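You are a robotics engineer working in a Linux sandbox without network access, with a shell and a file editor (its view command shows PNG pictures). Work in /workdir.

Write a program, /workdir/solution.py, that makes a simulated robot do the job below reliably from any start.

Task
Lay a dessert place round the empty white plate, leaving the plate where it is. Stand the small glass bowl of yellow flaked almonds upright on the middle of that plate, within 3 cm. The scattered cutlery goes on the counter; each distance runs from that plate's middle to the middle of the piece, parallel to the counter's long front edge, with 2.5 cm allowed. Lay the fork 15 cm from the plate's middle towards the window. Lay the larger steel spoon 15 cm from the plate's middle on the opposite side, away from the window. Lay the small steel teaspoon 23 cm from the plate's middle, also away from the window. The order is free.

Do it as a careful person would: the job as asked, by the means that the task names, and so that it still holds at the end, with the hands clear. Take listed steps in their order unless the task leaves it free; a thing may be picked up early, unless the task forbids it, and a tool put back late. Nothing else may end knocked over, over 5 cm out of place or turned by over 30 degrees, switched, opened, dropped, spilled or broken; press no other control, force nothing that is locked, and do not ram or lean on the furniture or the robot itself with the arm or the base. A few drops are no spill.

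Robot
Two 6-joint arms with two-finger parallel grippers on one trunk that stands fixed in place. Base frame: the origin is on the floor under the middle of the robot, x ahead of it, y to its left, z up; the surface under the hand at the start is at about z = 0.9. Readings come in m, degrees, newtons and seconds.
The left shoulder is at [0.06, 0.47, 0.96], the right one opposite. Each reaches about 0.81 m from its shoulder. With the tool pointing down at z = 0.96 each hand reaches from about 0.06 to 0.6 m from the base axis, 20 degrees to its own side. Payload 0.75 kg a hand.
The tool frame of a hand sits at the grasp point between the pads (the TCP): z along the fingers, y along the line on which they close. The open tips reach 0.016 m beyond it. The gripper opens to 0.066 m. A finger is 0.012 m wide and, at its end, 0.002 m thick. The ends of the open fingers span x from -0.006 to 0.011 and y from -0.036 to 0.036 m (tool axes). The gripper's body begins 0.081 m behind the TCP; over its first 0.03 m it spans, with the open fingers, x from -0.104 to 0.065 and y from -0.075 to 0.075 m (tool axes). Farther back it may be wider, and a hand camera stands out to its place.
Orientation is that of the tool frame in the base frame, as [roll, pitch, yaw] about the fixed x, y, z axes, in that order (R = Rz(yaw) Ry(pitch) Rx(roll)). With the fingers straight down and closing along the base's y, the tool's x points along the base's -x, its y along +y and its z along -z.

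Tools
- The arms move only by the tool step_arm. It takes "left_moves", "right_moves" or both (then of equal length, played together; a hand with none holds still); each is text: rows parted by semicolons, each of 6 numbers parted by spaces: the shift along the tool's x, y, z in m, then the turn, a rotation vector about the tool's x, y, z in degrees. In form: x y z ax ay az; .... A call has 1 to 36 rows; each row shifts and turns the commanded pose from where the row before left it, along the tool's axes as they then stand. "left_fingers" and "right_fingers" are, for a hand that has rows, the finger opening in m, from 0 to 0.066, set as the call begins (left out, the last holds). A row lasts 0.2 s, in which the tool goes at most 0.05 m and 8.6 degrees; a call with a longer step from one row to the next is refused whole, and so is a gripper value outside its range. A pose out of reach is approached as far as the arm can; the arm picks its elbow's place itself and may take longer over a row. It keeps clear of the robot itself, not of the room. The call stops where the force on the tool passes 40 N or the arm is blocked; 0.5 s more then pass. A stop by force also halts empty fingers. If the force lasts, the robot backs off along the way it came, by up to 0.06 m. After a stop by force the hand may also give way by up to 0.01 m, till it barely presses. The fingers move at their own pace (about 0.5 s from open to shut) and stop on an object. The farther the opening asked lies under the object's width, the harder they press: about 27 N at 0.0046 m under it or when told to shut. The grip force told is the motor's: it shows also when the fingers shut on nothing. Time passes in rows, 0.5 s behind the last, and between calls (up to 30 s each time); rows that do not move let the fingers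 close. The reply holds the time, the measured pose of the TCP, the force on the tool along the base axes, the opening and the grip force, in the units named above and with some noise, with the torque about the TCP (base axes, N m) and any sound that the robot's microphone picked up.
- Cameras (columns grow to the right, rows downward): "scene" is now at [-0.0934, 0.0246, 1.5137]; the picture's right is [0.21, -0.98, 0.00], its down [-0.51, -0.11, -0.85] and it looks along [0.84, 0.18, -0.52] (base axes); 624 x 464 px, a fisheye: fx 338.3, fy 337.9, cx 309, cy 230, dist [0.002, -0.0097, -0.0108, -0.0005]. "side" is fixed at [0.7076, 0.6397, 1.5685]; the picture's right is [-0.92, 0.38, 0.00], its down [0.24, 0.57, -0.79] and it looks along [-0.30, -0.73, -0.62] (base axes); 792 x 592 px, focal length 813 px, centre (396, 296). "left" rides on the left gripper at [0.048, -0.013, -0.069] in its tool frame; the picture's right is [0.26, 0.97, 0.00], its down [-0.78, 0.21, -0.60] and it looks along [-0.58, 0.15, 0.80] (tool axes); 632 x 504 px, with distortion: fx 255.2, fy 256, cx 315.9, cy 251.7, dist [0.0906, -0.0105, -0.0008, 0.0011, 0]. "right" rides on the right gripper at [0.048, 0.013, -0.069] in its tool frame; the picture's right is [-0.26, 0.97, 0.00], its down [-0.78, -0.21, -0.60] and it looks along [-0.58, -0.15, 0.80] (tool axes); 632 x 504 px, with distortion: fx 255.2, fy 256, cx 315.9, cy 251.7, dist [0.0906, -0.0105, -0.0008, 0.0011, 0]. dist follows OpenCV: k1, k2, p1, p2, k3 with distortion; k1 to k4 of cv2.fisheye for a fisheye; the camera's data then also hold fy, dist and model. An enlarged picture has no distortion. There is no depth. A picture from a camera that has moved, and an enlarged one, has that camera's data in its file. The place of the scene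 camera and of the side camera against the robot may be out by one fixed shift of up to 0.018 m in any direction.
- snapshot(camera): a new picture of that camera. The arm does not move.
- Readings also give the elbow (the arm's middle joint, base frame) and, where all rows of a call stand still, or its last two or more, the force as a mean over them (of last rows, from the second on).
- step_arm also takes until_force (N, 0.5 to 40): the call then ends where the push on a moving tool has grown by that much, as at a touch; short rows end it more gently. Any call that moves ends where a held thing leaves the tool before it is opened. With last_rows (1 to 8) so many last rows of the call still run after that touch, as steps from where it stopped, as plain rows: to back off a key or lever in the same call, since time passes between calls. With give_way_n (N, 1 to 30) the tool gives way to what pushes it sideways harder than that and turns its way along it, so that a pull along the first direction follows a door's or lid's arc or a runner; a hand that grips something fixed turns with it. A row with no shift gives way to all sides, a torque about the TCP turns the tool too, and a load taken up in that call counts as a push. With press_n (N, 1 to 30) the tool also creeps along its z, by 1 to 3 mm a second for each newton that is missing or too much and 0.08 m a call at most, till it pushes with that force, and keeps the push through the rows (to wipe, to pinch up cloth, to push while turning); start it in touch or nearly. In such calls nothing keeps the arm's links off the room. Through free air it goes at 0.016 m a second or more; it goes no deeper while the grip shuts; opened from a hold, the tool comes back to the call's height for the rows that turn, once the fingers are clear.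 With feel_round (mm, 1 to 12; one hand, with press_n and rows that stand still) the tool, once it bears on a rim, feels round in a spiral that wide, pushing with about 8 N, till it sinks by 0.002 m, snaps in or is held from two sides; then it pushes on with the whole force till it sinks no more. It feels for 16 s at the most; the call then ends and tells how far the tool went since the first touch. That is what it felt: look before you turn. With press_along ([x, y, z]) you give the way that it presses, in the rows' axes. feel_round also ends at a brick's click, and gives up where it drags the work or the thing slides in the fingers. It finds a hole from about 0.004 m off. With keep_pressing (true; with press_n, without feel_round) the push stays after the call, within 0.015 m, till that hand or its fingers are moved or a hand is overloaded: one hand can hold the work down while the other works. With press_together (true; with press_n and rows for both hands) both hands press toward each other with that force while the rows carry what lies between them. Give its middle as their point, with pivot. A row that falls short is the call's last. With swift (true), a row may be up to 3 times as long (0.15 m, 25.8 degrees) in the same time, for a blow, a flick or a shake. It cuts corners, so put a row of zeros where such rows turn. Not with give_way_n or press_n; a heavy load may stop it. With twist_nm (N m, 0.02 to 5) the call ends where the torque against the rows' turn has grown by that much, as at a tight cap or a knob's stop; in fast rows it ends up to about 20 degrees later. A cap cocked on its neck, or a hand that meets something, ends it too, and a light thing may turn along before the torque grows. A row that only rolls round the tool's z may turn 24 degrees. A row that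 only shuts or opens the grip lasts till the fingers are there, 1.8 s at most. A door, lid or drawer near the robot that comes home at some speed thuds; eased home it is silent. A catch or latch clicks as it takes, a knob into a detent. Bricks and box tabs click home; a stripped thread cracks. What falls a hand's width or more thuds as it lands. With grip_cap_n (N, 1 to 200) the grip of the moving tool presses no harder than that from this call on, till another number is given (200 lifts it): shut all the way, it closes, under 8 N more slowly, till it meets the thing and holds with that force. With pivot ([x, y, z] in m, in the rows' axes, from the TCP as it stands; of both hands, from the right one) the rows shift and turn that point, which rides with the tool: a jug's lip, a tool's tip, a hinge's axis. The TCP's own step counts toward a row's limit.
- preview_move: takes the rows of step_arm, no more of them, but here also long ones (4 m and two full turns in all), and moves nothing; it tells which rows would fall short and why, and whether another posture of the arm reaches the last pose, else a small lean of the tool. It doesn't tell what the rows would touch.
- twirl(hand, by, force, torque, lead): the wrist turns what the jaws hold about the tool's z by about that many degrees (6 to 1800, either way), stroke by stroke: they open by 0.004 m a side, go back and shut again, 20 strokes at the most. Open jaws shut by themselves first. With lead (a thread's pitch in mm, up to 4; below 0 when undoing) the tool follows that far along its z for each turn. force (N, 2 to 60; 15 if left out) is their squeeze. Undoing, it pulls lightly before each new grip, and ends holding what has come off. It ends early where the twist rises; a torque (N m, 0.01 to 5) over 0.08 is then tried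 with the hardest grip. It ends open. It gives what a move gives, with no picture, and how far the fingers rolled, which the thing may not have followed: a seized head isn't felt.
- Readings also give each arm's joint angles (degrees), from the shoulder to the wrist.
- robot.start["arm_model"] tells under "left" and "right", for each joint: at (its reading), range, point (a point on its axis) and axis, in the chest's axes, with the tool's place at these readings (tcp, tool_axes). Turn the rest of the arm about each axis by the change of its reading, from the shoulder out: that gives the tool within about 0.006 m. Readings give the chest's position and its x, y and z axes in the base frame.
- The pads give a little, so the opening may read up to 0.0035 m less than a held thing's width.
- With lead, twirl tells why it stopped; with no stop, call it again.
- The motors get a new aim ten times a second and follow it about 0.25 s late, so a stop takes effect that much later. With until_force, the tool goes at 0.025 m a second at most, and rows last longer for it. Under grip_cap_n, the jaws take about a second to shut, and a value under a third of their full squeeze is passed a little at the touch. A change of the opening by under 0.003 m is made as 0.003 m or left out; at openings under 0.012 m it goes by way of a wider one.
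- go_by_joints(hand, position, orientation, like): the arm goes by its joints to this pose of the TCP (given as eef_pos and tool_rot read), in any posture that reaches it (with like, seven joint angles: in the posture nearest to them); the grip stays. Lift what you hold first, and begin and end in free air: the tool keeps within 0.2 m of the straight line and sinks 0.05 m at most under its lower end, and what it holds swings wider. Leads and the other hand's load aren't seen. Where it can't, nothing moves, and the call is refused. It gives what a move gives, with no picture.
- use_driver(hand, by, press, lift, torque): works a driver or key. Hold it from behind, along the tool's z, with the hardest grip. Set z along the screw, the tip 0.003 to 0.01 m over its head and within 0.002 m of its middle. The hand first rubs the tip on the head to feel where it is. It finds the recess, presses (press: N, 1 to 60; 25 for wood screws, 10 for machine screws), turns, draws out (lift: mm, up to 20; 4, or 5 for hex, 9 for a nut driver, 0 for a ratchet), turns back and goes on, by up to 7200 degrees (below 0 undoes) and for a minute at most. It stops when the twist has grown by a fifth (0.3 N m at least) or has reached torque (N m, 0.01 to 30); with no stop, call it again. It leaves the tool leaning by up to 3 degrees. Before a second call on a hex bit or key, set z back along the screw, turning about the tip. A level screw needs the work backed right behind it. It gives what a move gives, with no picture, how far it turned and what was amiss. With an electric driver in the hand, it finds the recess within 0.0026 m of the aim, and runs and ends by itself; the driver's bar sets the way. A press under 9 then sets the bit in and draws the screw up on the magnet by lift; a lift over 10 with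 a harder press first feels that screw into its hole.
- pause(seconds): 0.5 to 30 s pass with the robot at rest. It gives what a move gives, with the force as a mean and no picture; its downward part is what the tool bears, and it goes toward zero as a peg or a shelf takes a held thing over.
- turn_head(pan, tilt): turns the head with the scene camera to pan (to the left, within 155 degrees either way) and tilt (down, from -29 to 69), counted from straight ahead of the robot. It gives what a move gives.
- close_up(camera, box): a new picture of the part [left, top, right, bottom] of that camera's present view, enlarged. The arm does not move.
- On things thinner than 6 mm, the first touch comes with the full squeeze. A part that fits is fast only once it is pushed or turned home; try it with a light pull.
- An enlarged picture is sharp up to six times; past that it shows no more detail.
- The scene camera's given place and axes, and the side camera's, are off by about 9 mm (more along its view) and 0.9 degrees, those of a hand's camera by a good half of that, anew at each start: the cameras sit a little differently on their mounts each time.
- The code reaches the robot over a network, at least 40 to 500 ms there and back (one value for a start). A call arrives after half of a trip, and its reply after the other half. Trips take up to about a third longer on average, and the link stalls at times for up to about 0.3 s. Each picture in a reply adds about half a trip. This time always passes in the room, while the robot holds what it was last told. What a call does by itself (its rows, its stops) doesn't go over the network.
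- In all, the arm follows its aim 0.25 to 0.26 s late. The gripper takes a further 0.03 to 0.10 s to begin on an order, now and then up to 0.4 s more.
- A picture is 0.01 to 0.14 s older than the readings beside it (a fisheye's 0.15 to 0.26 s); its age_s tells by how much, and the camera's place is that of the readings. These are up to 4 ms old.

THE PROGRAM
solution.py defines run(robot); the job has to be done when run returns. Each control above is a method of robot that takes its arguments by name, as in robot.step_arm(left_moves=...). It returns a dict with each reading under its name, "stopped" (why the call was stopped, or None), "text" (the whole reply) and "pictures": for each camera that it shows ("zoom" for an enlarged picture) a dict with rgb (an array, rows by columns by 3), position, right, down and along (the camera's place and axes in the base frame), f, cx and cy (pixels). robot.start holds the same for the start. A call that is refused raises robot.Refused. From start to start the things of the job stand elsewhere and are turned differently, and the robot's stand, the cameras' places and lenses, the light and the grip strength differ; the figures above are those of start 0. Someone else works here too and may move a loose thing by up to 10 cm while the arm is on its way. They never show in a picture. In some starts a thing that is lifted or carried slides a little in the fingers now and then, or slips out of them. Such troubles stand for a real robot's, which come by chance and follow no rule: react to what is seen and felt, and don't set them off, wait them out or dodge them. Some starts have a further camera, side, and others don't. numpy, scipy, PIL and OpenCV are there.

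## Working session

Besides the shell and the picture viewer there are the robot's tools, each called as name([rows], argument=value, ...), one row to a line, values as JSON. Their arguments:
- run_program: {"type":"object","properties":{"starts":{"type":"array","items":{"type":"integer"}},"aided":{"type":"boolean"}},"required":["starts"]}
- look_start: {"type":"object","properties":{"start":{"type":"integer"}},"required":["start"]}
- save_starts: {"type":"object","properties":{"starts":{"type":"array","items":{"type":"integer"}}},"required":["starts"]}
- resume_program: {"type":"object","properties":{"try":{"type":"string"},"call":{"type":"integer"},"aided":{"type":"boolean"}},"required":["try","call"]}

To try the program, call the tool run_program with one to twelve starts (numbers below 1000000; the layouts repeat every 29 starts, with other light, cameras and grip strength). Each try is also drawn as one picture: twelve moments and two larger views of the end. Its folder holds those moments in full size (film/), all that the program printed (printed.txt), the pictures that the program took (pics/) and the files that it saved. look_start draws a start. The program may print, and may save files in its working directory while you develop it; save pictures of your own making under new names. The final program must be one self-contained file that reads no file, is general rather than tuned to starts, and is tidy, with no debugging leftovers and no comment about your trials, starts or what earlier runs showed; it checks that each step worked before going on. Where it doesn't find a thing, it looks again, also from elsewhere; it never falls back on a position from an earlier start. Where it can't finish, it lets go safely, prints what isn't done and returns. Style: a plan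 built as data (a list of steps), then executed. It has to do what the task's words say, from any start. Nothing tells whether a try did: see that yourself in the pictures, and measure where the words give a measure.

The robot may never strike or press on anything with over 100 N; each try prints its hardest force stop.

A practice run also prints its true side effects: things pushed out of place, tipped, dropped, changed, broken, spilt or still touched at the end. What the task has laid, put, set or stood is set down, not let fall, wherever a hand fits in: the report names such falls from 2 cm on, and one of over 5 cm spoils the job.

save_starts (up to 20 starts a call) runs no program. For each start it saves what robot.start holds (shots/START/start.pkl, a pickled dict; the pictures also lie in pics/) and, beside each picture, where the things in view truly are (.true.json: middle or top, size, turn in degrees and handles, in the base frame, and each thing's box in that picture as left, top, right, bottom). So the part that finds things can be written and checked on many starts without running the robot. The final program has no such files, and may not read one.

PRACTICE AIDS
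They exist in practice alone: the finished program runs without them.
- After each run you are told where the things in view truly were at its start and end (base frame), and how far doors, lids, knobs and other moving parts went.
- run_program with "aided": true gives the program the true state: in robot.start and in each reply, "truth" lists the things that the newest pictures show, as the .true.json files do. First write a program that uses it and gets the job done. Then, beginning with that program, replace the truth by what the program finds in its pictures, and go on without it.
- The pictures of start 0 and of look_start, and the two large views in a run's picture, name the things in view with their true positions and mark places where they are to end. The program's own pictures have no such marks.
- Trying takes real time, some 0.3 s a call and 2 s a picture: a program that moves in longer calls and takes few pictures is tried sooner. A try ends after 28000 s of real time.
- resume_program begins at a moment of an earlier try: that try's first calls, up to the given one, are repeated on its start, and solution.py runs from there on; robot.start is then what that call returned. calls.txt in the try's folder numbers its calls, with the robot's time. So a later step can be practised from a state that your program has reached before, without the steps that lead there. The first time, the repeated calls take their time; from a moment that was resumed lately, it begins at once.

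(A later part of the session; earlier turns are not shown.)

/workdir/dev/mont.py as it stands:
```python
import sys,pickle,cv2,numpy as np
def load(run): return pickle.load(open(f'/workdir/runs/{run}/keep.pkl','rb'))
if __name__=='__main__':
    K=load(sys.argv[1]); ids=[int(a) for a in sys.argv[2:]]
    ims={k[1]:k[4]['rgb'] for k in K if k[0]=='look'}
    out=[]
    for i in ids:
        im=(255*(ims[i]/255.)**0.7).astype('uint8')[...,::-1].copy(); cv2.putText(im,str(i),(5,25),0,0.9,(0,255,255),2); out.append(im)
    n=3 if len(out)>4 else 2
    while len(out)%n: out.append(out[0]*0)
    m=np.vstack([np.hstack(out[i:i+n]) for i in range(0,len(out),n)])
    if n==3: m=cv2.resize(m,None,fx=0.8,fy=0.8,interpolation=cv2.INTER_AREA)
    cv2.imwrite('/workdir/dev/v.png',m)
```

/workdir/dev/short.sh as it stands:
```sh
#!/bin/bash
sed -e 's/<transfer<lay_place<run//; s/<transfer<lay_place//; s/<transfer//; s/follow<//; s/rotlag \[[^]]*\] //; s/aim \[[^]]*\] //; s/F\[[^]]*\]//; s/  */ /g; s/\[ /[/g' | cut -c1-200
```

```bash
cd /workdir; for s in 32 40; do tail -22 runs/016_start$s/log.txt | cut -c1-200; cat runs/016_start$s/printed.txt | tail -5; done; n=$(grep -n "PRINT fork" runs/016_start36/log.txt | cut -d: -f1); sed -n "1,${n}p" runs/016_start36/log.txt | dev/short.sh | cut -c1-170
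```

```text
t4 l n9 follow<go<park<photograph aim [ 280.  440. 1160.] lag [ 2.9  0.2 -4.3] rotlag [-0.6  1.3  0.1] true [ 282.9  440.2 1155.7] rot [ -0.9   1.  -34.9] w65.9 g0 F[ 1.2 -1.2 -8.8] 
t6 r n9 follow<go<park<photograph aim [ 280. -470. 1160.] lag [ 2.4 -0.7 -2.6] rotlag [-0.4  0.2  0. ] true [ 282.4 -470.7 1157.4] rot [-0.4  0.3 25. ] w65.9 g0 F[ 8.5 -1.3  4. ] 
   MOUNT left 0.98 [0.4 4.9 2.5]
   MOUNT right 0.9 [ 6.1 -2.5 -4.8]
t5 l n14 follow<go<park<photograph aim [ 280.  440. 1160.] lag [ 3.3  1.2 -4.3] rotlag [-0.9  0.6 -0. ] true [ 283.3  441.2 1155.7] rot [ -1.1   0.3 -35. ] w65.9 g0 F[ 8.7 -1.4  2.2] 
t8 r n11 follow<go<park<photograph aim [ 280. -470. 1160.] lag [ 1.4 -0.5 -6.2] rotlag [ 0.5  1.2 -0.4] true [ 281.4 -470.5 1153.8] rot [ 0.8  1.1 24.6] w65.9 g0 F[ 3.3  1.2 -6.5] 
   MOUNT left 0.98 [8.6 4.8 0.9]
   MOUNT right 0.96 [-8.8 -1.4 11.5]
t5 l n15 go<park<photograph lag [1.5 2.5 -1.5] true [281.5 442.5 1158.5] rot [-1.1 0.1 -35. ] w66.0 g0 
t8 r n11 go<park<photograph lag [3.1 1. -8.1] true [283.1 -469. 1151.9] rot [-0.6 1.3 24.8] w66.0 g0 
 MOUNT left 0.82 [-3.1 -2.7 -3.6]
 MOUNT right 0.98 [3.3 1.9 -3.5]
SURVEY {'plate': [547.0, 39.0, 900.0, 0], 'bowl': [695.0, -308.0, 900.0, 0], 'fork': [277.0, -57.0, 900.0, -75], 'spoon': [418.0, -178.0, 900.0, 70], 'teaspoon': [446.0, 
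PRINT bowl: right hand, to x 0.547, y 0.039
t28 r n13 go<close_in<take lag [-3. -3.9 -7.7] true [558.5 -260.3 1068.1] rot [-16.4 -39.3 37.2] w66.0 g0 
 LOOK #3 close_in<take<execute n71 shift [-0.8 3.3 4. ] turn [4.8 -1.1 0.9] true [557.7 -257. 1072.1] 0.4s
t31 r n6 go<close_in<take lag [-3.3 0.6 -7.3] true [604.2 -253. 1023.5] rot [-15.9 -39.8 36.8] w66.0 g0 
 LOOK #4 close_in<take<execute n52 shift [-0.8 3.4 3.7] turn [4.6 -0.9 0.7] true [604.2 -252.9 1023.2] 0.4s
 NEAR bowl (array([-0.8, 0.2, 0. ]), 0.0, 'rock', 0)
t32 r n3 go<close_in<take lag [-2.8 0.7 -6.6] true [627.6 -258.4 997.6] rot [-16. -39.5 36.4] w66.0 g0 
 LOOK #5 close_in<take<execute n45 shift [-0.7 2.9 3.2] turn [4.6 -1. 0.5] true [627.7 -258.9 997.1] 0.3s
 NEAR bowl (array([0.2, 0.2, 0. ]), 0.0, 'rock', 0)
t34 r n3 go<close_in<take lag [-3.5 -0. -5.9] true [643.2 -259.8 979. ] rot [-16.2 -39.6 35.9] w40.0 g0 
 LOOK #6 close_in<take<execute n37 shift [-0.4 2.8 3.6] turn [4.6 -1.1 0.5] true [643.5 -259.9 979.4] 0.3s
 NEAR bowl (array([3.2, -0.8, 0. ]), 0.0, 'rock', 0)
t36 r n4 go<take lag [-4.1 -1.2 -7.5] true [664. -262. 957.3] rot [-16.2 -39.4 36.3] w40.0 g0 
t37 r n2 go<settle<take lag [-3.8 -0.5 -6.8] true [674.2 -260.6 949.3] rot [-15.6 -39.4 36.7] w40.0 g0 
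t38 r n3 grip<take<execute lag [-2.7 -0. -8.9] true [675.3 -260.1 947.2] rot [-15.4 -39.2 36.8] w3.6 g33 
 TAKEN bowl error [-0.9 0.9 1.9] dz -1.3 rot [-0.7 -0. -0.2] w3.6
t39 r n3 nudge<rise<execute lag [-1.5 -1.7 -40.1] true [676.5 -261.8 948. ] rot [-16. -39.5 36.5] w3.6 g34 
t40 r n3 nudge<rise<execute lag [-0.2 -0.8 -42.4] true [677.8 -260.9 976.9] rot [-15.8 -41.9 35.9] w3.6 g32 
t42 r n2 carry<execute lag [0.3 -1.5 -40.6] true [676. -257.7 978.7] rot [-15.7 -41.9 36.5] w3.6 g33 
t42 r n2 carry<execute lag [1.5 -1.1 -35.6] true [670.1 -245.7 982.1] rot [-15.1 -42.2 38.2] w3.6 g33 
t43 r n2 carry<execute lag [1.9 -1.8 -35.8] true [659.2 -230. 977.1] rot [-13.6 -40.8 42. ] w3.6 g33 
t44 r n2 carry<execute lag [2.2 -1.7 -36. ] true [646.1 -207.5 977.3] rot [-12.2 -40.2 46.6] w3.6 g33 
t45 r n2 carry<execute lag [1.9 -2.6 -39.3] true [630.1 -182.9 974.6] rot [-10.6 -39.2 51.5] w9.6 g4 
t46 r n2 carry<execute lag [0.5 -1.4 -40.3] true [612.1 -152.7 977.2] rot [-8.7 -39.4 56.9] w3.6 g33 
t47 r n2 carry<execute lag [0.5 -2.5 -38.5] true [595.6 -125.1 984. ] rot [-5.9 -39.3 62.4] w3.4 g33 
t48 r n2 carry<execute lag [1. -2.7 -29.9] true [577.9 -93.9 992.9] rot [-3.6 -40.5 68.4] w3.4 g33 
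t49 r n2 carry<execute lag [0.9 -4.5 -16.4] true [559.3 -65.6 998.3] rot [-2. -41.8 74.1] w3.4 g33 
t50 r n2 carry<execute lag [-1. -5.2 -15.2] true [540.6 -36.4 986.2] rot [0.6 -41.7 79.7] w3.4 g33 
t51 r n2 carry<execute lag [-1.4 -5.9 -16.4] true [526.8 -10.8 983.9] rot [2.3 -42.9 84.1] w3.4 g33 
t52 r n2 carry<execute lag [-0.6 -5. -17.6] true [515. 12.5 983.5] rot [4.3 -44.5 88. ] w3.4 g32 
t53 r n2 carry<execute lag [-0.9 -4.9 -17.3] true [503.7 28.5 984.6] rot [5.5 -45.8 91.1] w3.4 g33 
t54 r n2 carry<execute lag [0.7 -3.9 -16.7] true [499.1 40.3 984.2] rot [6.3 -46.4 92.5] w3.4 g33 
t55 r n2 carry<execute lag [1.3 -2.4 -16.1] true [495.8 44.7 983.8] rot [6.5 -47.1 93.7] w3.4 g33 
 PLATESHIFT [-0.8 -0.7 0. ]
 LOOK #7 put<execute<lay_place n37 shift [-0.9 2.2 12.7] turn [5. 0.1 -0.8] true [495.3 44.1 992.9] 0.3s
t56 r n1 nudge<sink_to_touch<put lag [0.8 -2.2 -20. ] true [494.3 43.5 986. ] rot [7.3 -46.1 92.1] w3.4 g33 
t57 r n1 nudge<sink_to_touch<put lag [0.2 -2.3 -21.7] true [493.8 42.9 981.3] rot [7.4 -45.9 92.3] w3.4 g33 
t58 r n1 nudge<sink_to_touch<put lag [-0.3 -2. -21.1] true [493.6 43. 978.9] rot [7.4 -46. 92.3] w3.4 g33 
t59 r n1 nudge<sink_to_touch<put lag [-0.7 -1.7 -20.8] true [493.6 43. 976.2] rot [7.3 -46.1 92.4] w3.4 g34 
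t60 r n1 nudge<sink_to_touch<put lag [-1.3 -1.9 -20.5] true [493.4 42.6 973.5] rot [7.3 -46.1 92.4] w3.4 g33 
t60 r n1 nudge<sink_to_touch<put lag [-1.5 -1.5 -19. ] true [493.7 42.9 972. ] rot [7.4 -46.2 92.4] w3.4 g33 
t61 r n1 nudge<sink_to_touch<put lag [-1.7 -1.3 -16.6] true [493.9 42.9 971.4] rot [7.4 -46.4 92.3] w3.4 g33 
t62 r n1 nudge<sink_to_touch<put lag [-1.4 -0.8 -15. ] true [494.4 43.2 970. ] rot [7.4 -46.6 92.4] w3.4 g33 
t62 r n1 nudge<sink_to_touch<put lag [-1.1 -0.8 -14.2] true [494.7 42.8 967.8] rot [7.4 -46.6 92.4] w3.4 g33 
t63 r n1 nudge<sink_to_touch<put lag [-1.5 -1.4 -15.4] true [494.2 42. 963.6] rot [7.4 -46.5 92.4] w3.4 g33 
t64 r n1 nudge<sink_to_touch<put lag [-1. -1.4 -12.8] true [494.8 42.3 963.2] rot [7.4 -46.8 92.3] w3.4 g33 
t65 r n1 nudge<sink_to_touch<put lag [-0.8 -1.6 -12.5] true [494.8 42.1 960.5] rot [7.4 -46.8 92.2] w3.4 g33 
t66 r n1 nudge<sink_to_touch<put lag [-1. -2.4 -12.8] true [494.4 41.5 957.2] rot [7.4 -46.8 92.2] w3.4 g33 
t66 r n1 nudge<sink_to_touch<put lag [-0.4 -2.5 -10.6] true [495. 41.9 956.4] rot [7.3 -46.9 92.2] w3.4 g32 
t67 r n1 nudge<sink_to_touch<put lag [0.5 -1.9 -7.9] true [495.6 42.8 956.1] rot [7.3 -47.3 92.1] w3.4 g32 
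t68 r n1 nudge<sink_to_touch<put lag [0.9 -1.2 -6.8] true [496. 43.5 954.2] rot [7.2 -47.8 92.3] w3.1 g33 
t68 r n1 nudge<sink_to_touch<put lag [1.3 -0.8 -4. ] true [496.4 43.9 954. ] rot [7.2 -48.2 92.2] w3.1 g33 
t69 r n1 nudge<sink_to_touch<put lag [1.5 -0.5 -0.9] true [496.6 44.2 954.1] rot [7.2 -48.4 92.3] w3.1 g33 
t70 r n1 nudge<sink_to_touch<put lag [1.8 -0. 1.6] true [496.9 44.7 953.6] rot [7.2 -48.7 92.3] w3.1 g33 
t71 r n1 nudge<sink_to_touch<put lag [1.2 0.1 -3.9] true [496.3 44.8 953.1] rot [7.2 -48.6 92.3] w3.4 g33 
t72 r n3 grip<let_go<execute lag [0.3 -0.2 -7.7] true [495.4 44.5 949.3] rot [7.5 -48. 92.5] w40.3 g0 
t74 r n4 nudge<rise<let_go lag [-0.1 -1.1 -43.8] true [495. 43.6 958.2] rot [7.4 -48.5 92.4] w40.3 g0 
t75 r n4 nudge<rise<let_go lag [0.2 -0. -45.9] true [495.3 44.7 992.2] rot [7.6 -51.4 91.9] w40.3 g0 
t77 r n6 nudge<rise<park<photograph lag [2.7 2.3 -45.2] true [498.7 44.8 1040.7] rot [4.2 -53.2 93.4] w40.3 g0 
t81 r n21 go<park<photograph lag [4.2 4.1 -7.2] true [281.5 -468.2 1198. ] rot [-2.7 -2.6 24.7] w66.0 g0 
t96 r n2 go<park<find_places lag [3.9 0.3 -1.4] true [279.7 -473.8 1165.8] rot [-0.1 -0.3 24.6] w66.0 g0 
SURVEY {'plate': [546.0, 39.0, 900.0, 0], 'bowl': [562.0, 51.0, 907.0, 0], 'fork': [277.0, -57.0, 900.0, -75], 'spoon': [418.0, -178.0, 900.0, 70], 'teaspoon': [446.0, -3
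PRINT bowl: left hand, to x 0.546, y 0.039
t100 l n16 go<close_in<take lag [-0.1 4.9 3.3] true [459.7 101.5 1105.5] rot [5.4 -27.9 -99.8] w66.0 g0 
 MOUNT left 0.91 [-3. -3.3 -4. ]
 LOOK #8 close_in<take<execute n87 shift [2.8 0.7 3.7] turn [2.5 -2.2 -0.1] true [462.5 102.2 1109.2] 0.8s
t102 l n6 go<close_in<take lag [-0.7 1.3 9.3] true [479.2 79.7 1051.8] rot [5.5 -27.9 -101. ] w66.0 g0 
 MOUNT left 0.93 [-2.8 -3.4 -4.5]
 LOOK #9 close_in<take<execute n83 shift [2.2 -0.2 2. ] turn [2.5 -2.3 -0.6] true [478.6 78.8 1050.1] 0.8s
 NEAR bowl (array([1.2, 0.3, 0. ]), 0.0, 'rock', 0)
t105 l n4 go<close_in<take lag [-0.6 -0.4 7.6] true [492.1 72.5 1012.3] rot [5. -26.9 -100.7] w66.0 g0 
 LOOK #10 close_in<take<execute n76 shift [1.7 -0.7 1.7] turn [2.5 -2.3 -0.9] true [491.6 72. 1012. ] 0.5s
 NEAR bowl (array([-1.8, 0.3, 0. ]), 0.0, 'rock', 0)
t106 l n2 go<close_in<take lag [-0.3 -0.3 8.8] true [498.2 67.9 992.3] rot [4.6 -27.3 -100.5] w40.0 g0 
 LOOK #11 close_in<take<execute n48 shift [1.2 -1.1 1.2] turn [2.6 -2.3 -1. ] true [497.7 67.5 991.8] 0.5s
 NEAR bowl (array([0.2, 0.3, 0. ]), 0.0, 'rock', 0)
t108 l n4 go<take lag [-1.7 1.9 2.1] true [504.7 63.3 960.7] rot [4.8 -25.7 -100.3] w40.0 g0 
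t109 l n2 go<settle<take lag [-1.8 2.6 2.4] true [510.5 58.1 954.9] rot [5.1 -27. -100.6] w40.0 g0 
t110 l n3 grip<take<execute lag [-0.4 1.6 2.4] true [511.9 57.1 954.9] rot [5.3 -27.4 -100.6] w3.1 g33 
 TAKEN bowl error [0. 1.4 0.2] dz 0.3 rot [-0.4 -0. 0.1] w3.1
t112 l n3 nudge<rise<execute lag [-0.6 1.5 -27.5] true [511.7 57. 957. ] rot [5.2 -27.5 -100.6] w3.1 g33 
t113 l n3 nudge<rise<execute lag [-0.5 0.8 -27. ] true [511.8 56.3 987.4] rot [5.5 -30.8 -100.3] w3.1 g33 
t114 l n2 carry<execute lag [1.2 2.2 -6.8] true [496.2 46.4 1002.6] rot [5.6 -29.2 -99.9] w3.9 g33 
 PLATESHIFT [0.2 -0.7 0. ]
 LOOK #12 put<execute<lay_place FAILED shift [1.2 -1.1 1.2] turn [2.6 -2.3 -1. ] true [496.2 46.4 1002.6] 0.8s
t116 l n1 nudge<sink_to_touch<put lag [0.9 1.9 -3.2] true [495.2 45. 1003.2] rot [5.5 -29.3 -99.8] w3.1 g33 
t117 l n1 nudge<sink_to_touch<put lag [1.4 1.2 -2.3] true [495.5 44. 1001.1] rot [5.6 -29.6 -99.8] w2.9 g33 
t117 l n1 nudge<sink_to_touch<put lag [1.6 0.8 -1.7] true [495.4 43.7 998.7] rot [5.6 -29.6 -99.8] w2.9 g33 
t118 l n1 nudge<sink_to_touch<put lag [1.8 0.8 -1.8] true [495.3 44. 995.6] rot [5.6 -29.6 -99.8] w2.9 g32 
t119 l n1 nudge<sink_to_touch<put lag [1.6 0.8 -4.9] true [494.8 44.1 989.5] rot [5.6 -29.3 -99.8] w2.9 g33 
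t120 l n1 nudge<sink_to_touch<put lag [1.3 0.7 -4.9] true [494.5 44.1 986.5] rot [5.6 -29.3 -99.8] w2.9 g33 
t120 l n1 nudge<sink_to_touch<put lag [0.7 0.8 -5.6] true [494.1 44.3 982.8] rot [5.6 -29.2 -99.9] w2.9 g33 
t121 l n1 nudge<sink_to_touch<put lag [0.9 0.6 -4. ] true [494.6 44.1 981.4] rot [5.7 -29.4 -99.8] w2.9 g33 
t122 l n1 nudge<sink_to_touch<put lag [0.9 0.2 -3. ] true [494.7 43.8 979.4] rot [5.6 -29.6 -99.8] w2.9 g33 
t123 l n1 nudge<sink_to_touch<put lag [0.3 0.5 -4.6] true [494.2 44.3 974.8] rot [5.6 -29.3 -99.8] w2.9 g33 
t123 l n1 nudge<sink_to_touch<put lag [-0.1 0.5 -3.6] true [494.1 44.3 972.8] rot [5.7 -29.4 -99.8] w2.9 g33 
t124 l n1 nudge<sink_to_touch<put lag [-0.2 0.5 -2. ] true [494.3 44.3 971.4] rot [5.6 -29.6 -99.8] w2.9 g33 
t125 l n1 nudge<sink_to_touch<put lag [-0.5 0.5 -1.2] true [494.3 44.2 969.2] rot [5.7 -29.7 -99.8] w2.9 g33 
t126 l n1 nudge<sink_to_touch<put lag [-0.6 0.3 -0.2] true [494.4 44.1 967.2] rot [5.7 -29.8 -99.8] w2.9 g33 
t126 l n1 nudge<sink_to_touch<put lag [-0.7 0.1 0.6] true [494.5 44. 965. ] rot [5.7 -29.9 -99.7] w2.9 g33 
t127 l n1 nudge<sink_to_touch<put lag [-0.6 -0. 1.6] true [494.8 44. 963. ] rot [5.6 -30. -99.7] w2.9 g33 
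t128 l n1 nudge<sink_to_touch<put lag [-0.4 -0.3 3.6] true [495. 43.8 962. ] rot [5.7 -30.2 -99.7] w2.9 g33 
t129 l n1 nudge<sink_to_touch<put lag [0. -0.7 4. ] true [495.3 43.7 959.4] rot [5.6 -30.4 -99.7] w2.9 g34 
t129 l n1 nudge<sink_to_touch<put lag [0.3 -1.1 5.4] true [495.3 43.6 957.8] rot [5.8 -30.6 -99.6] w2.9 g33 
t130 l n1 nudge<sink_to_touch<put lag [1.5 -2. 7.6] true [496.3 43. 957. ] rot [5.8 -31. -99.7] w2.9 g33 
t131 l n1 nudge<sink_to_touch<put lag [1.8 -2.3 9.9] true [496.6 42.7 956.3] rot [5.9 -31.4 -99.7] w2.9 g33 
t132 l n1 nudge<sink_to_touch<put lag [1.3 -2.1 4.7] true [496.1 42.9 956.1] rot [5.9 -31.3 -99.8] w3.1 g33 
t133 l n3 grip<let_go<execute lag [0.3 -1.3 3.2] true [495.1 43.7 954.6] rot [5.8 -30.8 -99.8] w40.0 g0 
t134 l n4 nudge<rise<let_go lag [-0.7 0.3 -20.9] true [494.1 45.3 975.5] rot [5.7 -32.5 -99.6] w40.0 g0 
t136 l n3 nudge<rise<let_go lag [0.6 0.9 -21.6] true [495.4 45.9 998.9] rot [6.3 -35. -99.1] w40.0 g0 
t137 l n4 nudge<rise<park<photograph lag [1.4 -0.8 -22.2] true [495. 45.3 1039.4] rot [3.1 -40. -96.5] w40.0 g0 
t141 l n17 go<park<photograph lag [2.5 0.7 -4.6] true [281.1 441.5 1177.6] rot [0.2 -1.6 -35.4] w66.0 g0 
SURVEY {'plate': [546.0, 39.0, 900.0, 0], 'bowl': [556.0, 30.0, 907.0, 0], 'fork': [277.0, -57.0, 900.0, -75], 'spoon': [418.0, -178.0, 900.0, 70], 'teaspoon': [447.0, -3
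PRINT fork: left hand, to x 0.545, y 0.189
```

```bash
cd /workdir; ls -la runs/016_start32 runs/016_start40 runs/016_start36/film; cat runs/016_start32/calls.txt | tail -3; dmesg 2>/dev/null | tail -5; free -m; cat /sys/fs/cgroup/memory.max /sys/fs/cgroup/memory.peak /sys/fs/cgroup/memory.events 2>/dev/null; cd dev; python3 mont.py 016_start36 6 7 8 11 12 13
```

```text
runs/016_start32:
total 1120
drwxr-xr-x  4 agent agent    4096 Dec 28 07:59 .
drwxr-xr-x 70 agent agent    4096 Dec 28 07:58 ..
-rw-r--r--  1 agent agent     244 Jan  1  1970 calls.txt
drwxr-xr-x  2 agent agent    4096 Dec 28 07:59 film
-rw-r--r--  1 agent agent 1054195 Jan  1  1970 film.png
-rw-r--r--  1 agent agent     432 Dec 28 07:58 log.txt
drwxr-xr-x  2 agent agent    4096 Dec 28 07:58 pics
-rw-r--r--  1 agent agent       0 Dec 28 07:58 printed.txt
-rw-r--r--  1 agent agent   64083 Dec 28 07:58 solution.py

runs/016_start36/film:
total 2980
drwxr-xr-x 2 agent agent   4096 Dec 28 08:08 .
drwxr-xr-x 4 agent agent   4096 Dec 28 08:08 ..
-rw-r--r-- 1 agent agent 271299 Jan  1  1970 00_0s.png
-rw-r--r-- 1 agent agent 244956 Jan  1  1970 01_34s.png
-rw-r--r-- 1 agent agent 247134 Jan  1  1970 02_51s.png
-rw-r--r-- 1 agent agent 247317 Jan  1  1970 03_67s.png
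-rw-r--r-- 1 agent agent 248466 Jan  1  1970 04_96s.png
-rw-r--r-- 1 agent agent 245934 Jan  1  1970 05_114s.png
-rw-r--r-- 1 agent agent 249175 Jan  1  1970 06_142s.png
-rw-r--r-- 1 agent agent 244172 Jan  1  1970 07_173s.png
-rw-r--r-- 1 agent agent 246629 Jan  1  1970 08_203s.png
-rw-r--r-- 1 agent agent 246996 Jan  1  1970 09_248s.png
-rw-r--r-- 1 agent agent 247724 Jan  1  1970 10_298s.png
-rw-r--r-- 1 agent agent 278144 Jan  1  1970 11_344s.png

runs/016_start40:
total 1184
drwxr-xr-x  4 agent agent    4096 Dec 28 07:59 .
drwxr-xr-x 70 agent agent    4096 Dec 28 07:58 ..
-rw-r--r--  1 agent agent     252 Jan  1  1970 calls.txt
drwxr-xr-x  2 agent agent    4096 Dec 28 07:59 film
-rw-r--r--  1 agent agent 1121885 Jan  1  1970 film.png
-rw-r--r--  1 agent agent     435 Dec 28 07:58 log.txt
drwxr-xr-x  2 agent agent    4096 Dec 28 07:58 pics
-rw-r--r--  1 agent agent       0 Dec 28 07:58 printed.txt
-rw-r--r--  1 agent agent   64083 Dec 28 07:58 solution.py
12 6.9 s close_up
13 7.5 s snapshot
14 7.8 s snapshot
               total        used        free      shared  buff/cache   available
Mem:            3984         358        3084          13         769        3626
Swap:              0           0           0
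```

View /workdir/dev/v.png

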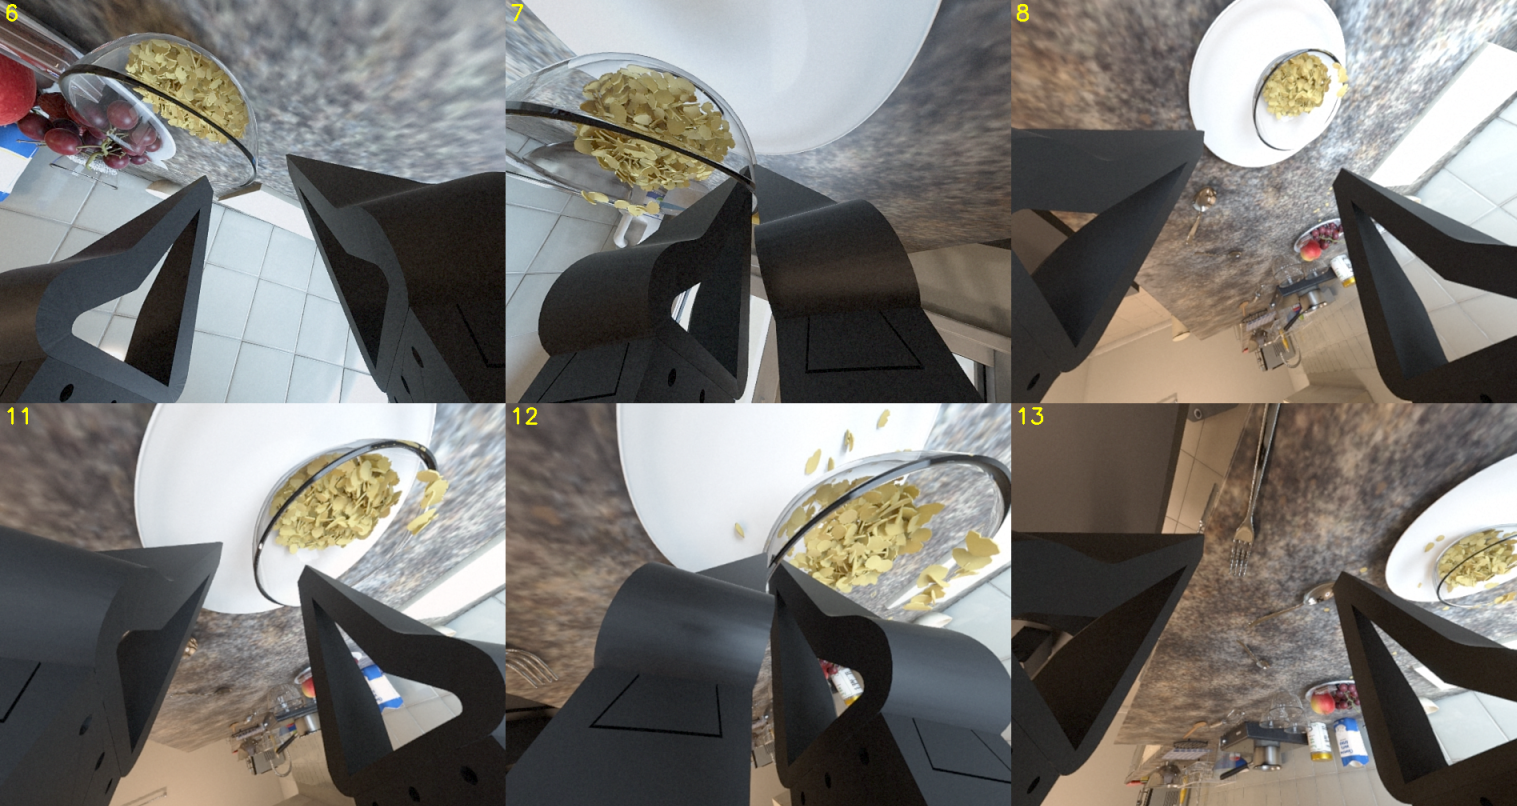

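View /workdir/runs/016_start36/film.png

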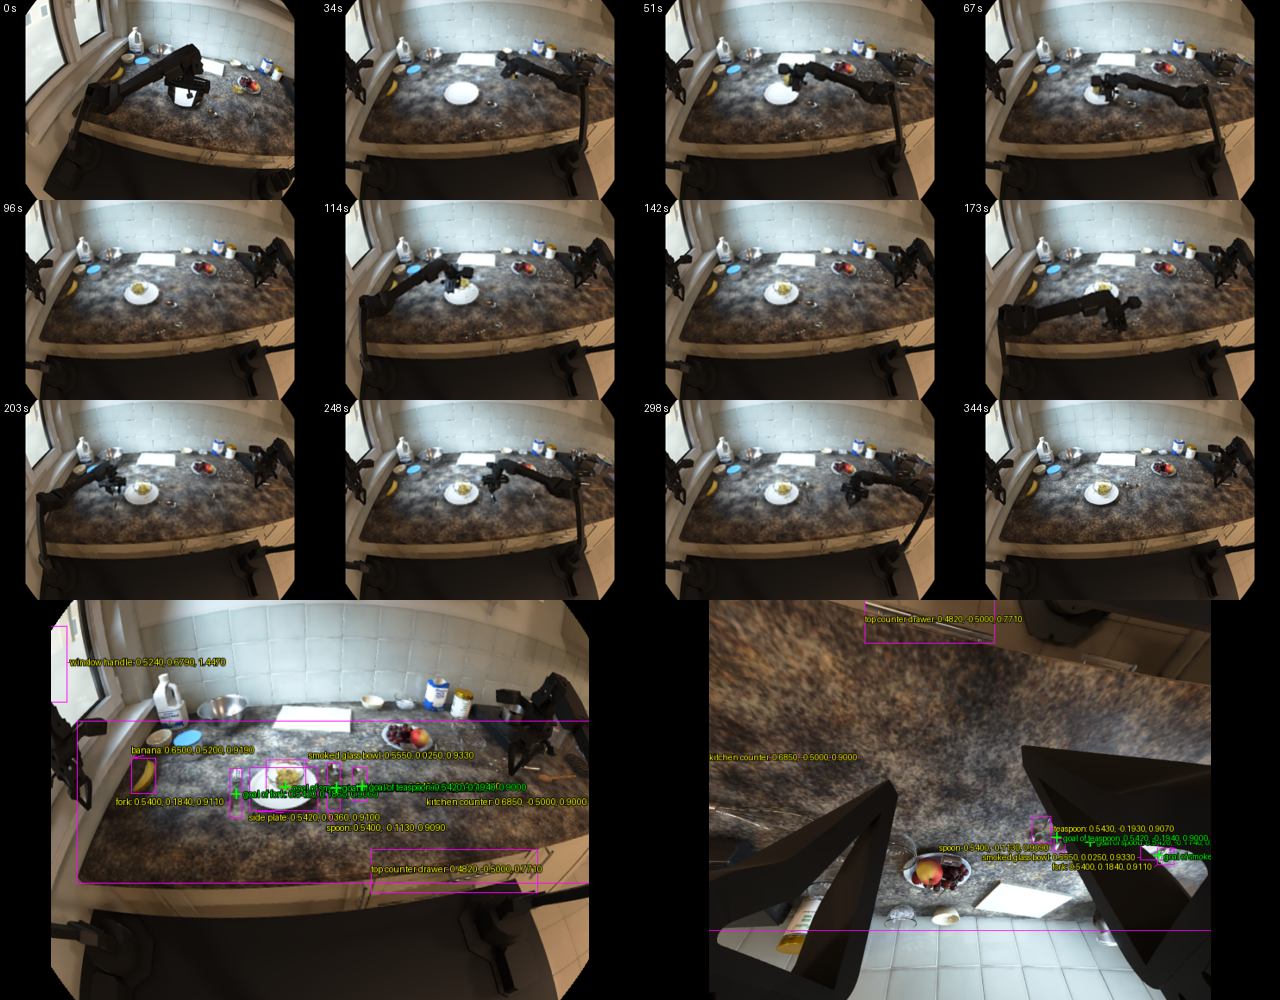

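```bash
cd /workdir; ls; ls dev; wc -l dev/main.py dev/debug.py; cat dev/debug.py
```

```text
dev
pics
runs
shots
solution.py
start0
base.py
callno.py
core0.py
data.py
debug.py
det.py
ed.py
exp1.py
exp2.py
exp3.py
kin.py
lay.py
main.py
mk.sh
mont.py
prep.py
runview.py
short.sh
solution_dbg_backup.py
surv.py
surveys.pkl
sv.py
t1.py
t10.py
t11.py
t12.py
t13.py
t14.py
t15.py
t16.py
t17.py
t18.py
t19.py
t2.py
t20.py
t21.py
t22.py
t23.py
t24.py
t25.py
t26.py
t27.py
t28.py
t29.py
t3.py
t30.py
t31.py
t32.py
t33.py
t34.py
t35.py
t36.py
t37.py
t38.py
t39.py
t4.py
t5.py
t6.py
t7.py
t8.py
t9.py
v.png
v2.png
vis.py
 1218 dev/main.py
   89 dev/debug.py
 1307 total


# ---- debug hooks (dev only)
import pickle as _pickle, time as _time, traceback as _tb, sys as _sys
_LOG = open("log.txt", "w")
_KEEP = []
def _log(*a):
    print(*a, file=_LOG, flush=True)
np.set_printoptions(precision=1, suppress=True, linewidth=220)
def _who():
    f = _sys._getframe(2); out = []
    while f and len(out) < 4:
        n = f.f_code.co_name
        if not n.startswith("_") and not n.startswith("<"): out.append(n)
        f = f.f_back
    return "<".join(out)
def _rpy(p):
    return np.degrees(to_rotvec(p[:3, :3] @ FINGERS_DOWN[:3, :3]))
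_command = Arm.command
def _cmd(self, aims, *a, **k):
    try:
        return _command(self, aims, *a, **k)
    finally:
        r = self.reading; s = self.side
        _KEEP.append(("cmd", s, _who(), list(aims), self.aim, self.read_pose(), r[s + "_joint angles"], self.opening(), r["time"], r[s + "_ft_force"], r[s + "_torque"], r["text"]))
        _log("t%.0f %s n%d %s aim %s lag %s rotlag %s true %s rot %s w%.1f g%.0f F%s %s" % (r["time"], s[0], len(aims), _who(), self.aim[:3, 3] * 1000,
             (self.read_pose()[:3, 3] - self.aim[:3, 3]) * 1000, np.degrees(to_rotvec(self.read_pose()[:3, :3] @ self.aim[:3, :3].T)), self.pose()[:3, 3] * 1000, _rpy(self.pose()), 1000 * self.opening(), r[s + "_grip_force"], np.array(r[s + "_ft_force"]), r["stopped"] or ""))
        if "sound" in r["text"] or "hear" in r["text"]: _log("   TEXT", r["text"][-200:].replace("\n", " | "))
Arm.command = _cmd
_N = [0]
_snapshot = Arm.snapshot
def _snap(self):
    m = self.mount; v = _snapshot(self); _N[0] += 1; self._last = v
    if m is not self.mount: _log("   MOUNT", self.side, round(self.mount.score, 2), self.mount.pose[:3, 3] * 1000)
    return v
Arm.snapshot = _snap
_look = Arm.look
def _lk(self, *a, **k):
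    t = _time.process_time(); v = _look(self, *a, **k)
    _log("   LOOK #%d %s %s shift %s turn %s true %s  %.1fs" % (_N[0], _who(), "n%d" % _FIX[0] if _FIX[0] else "FAILED", self.shift_error * 1000, np.degrees(to_rotvec(self.turn_error)), self.pose()[:3, 3] * 1000, _time.process_time() - t))
    _KEEP.append(("look", _N[0], self.side, _who(), vars(v if v is not None else self._last), v is not None, self.pose(), self.opening()))
    return v
Arm.look = _lk
_find_near = find_near
def find_near(view, name, pose, *a, **k):
    r = _find_near(view, name, pose, *a, **k)
    _log("   NEAR", name, None if r is None else ((r[:3, 3] - pose[:3, 3]) * 1000, round(math.degrees(wrapped(yaw_of(r) - yaw_of(pose))), 1), 'rock', round(math.degrees(r[2, 1]))))
    _KEEP.append(("near", _N[0], name, pose, r))
    return r
_look_round = Waiter.find_places
def _lr(self, *a, **k):
    r = _look_round(self, *a, **k)
    _log("SURVEY", {n: (p[:3, 3] * 1000).round().tolist() + [round(math.degrees(yaw_of(p)))] + ([round(math.degrees(p[2, 1]))] if p[2, 1] else []) for n, p in self.places.items()})
    v = dict(vars(self.survey)); v["rgb"] = cv2.imencode(".jpg", v["rgb"], [1, 97])[1]
    _KEEP.append(("survey", v, dict(self.places), self.front))
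    return r
Waiter.find_places = _lr
_ps = Waiter.plate_shift
def _ps2(self):
    r = _ps(self); _log("   PLATESHIFT", r * 1000); return r
Waiter.plate_shift = _ps2
_locate = locate
_FIX = [None]
def locate(*a, **k):
    r = _locate(*a, **k); _FIX[0] = None if r is None else len(r[1]); return r
_print = print
def print(*a, **k):
    _print(*a, **k)
    if "file" not in k: _print("PRINT", *a, file=_LOG, flush=True)
_run = run
def run(robot):
    _KEEP.append(("start", {k: v for k, v in robot.start.items() if k != "pictures"}))
    try:
        _run(robot)
    except Exception:
        _log(_tb.format_exc()); raise
    finally:
        _pickle.dump(_KEEP, open("keep.pkl", "wb"))

_take = Waiter.take
def _tk(self, step):
    r = _take(self, step); _log("   TAKEN", step.thing, "error", (_TOOL[0][:3, :3].T @ (r[0][:3, 3] - _TOOL[0][:3, 3])) * 1000, "dz %.1f" % (1000 * (r[0][2, 3] - _TOOL[0][2, 3])),
        "rot", np.degrees(to_rotvec(_TOOL[0][:3, :3].T @ r[0][:3, :3])), "w%.1f" % (1000 * step.arm.opening())); return r
Waiter.take = _tk
_close_in = Waiter.close_in
_TOOL = [None]
def _ci(self, step):
    r = _close_in(self, step); _TOOL[0] = r @ step.grasp; return r
Waiter.close_in = _ci
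```

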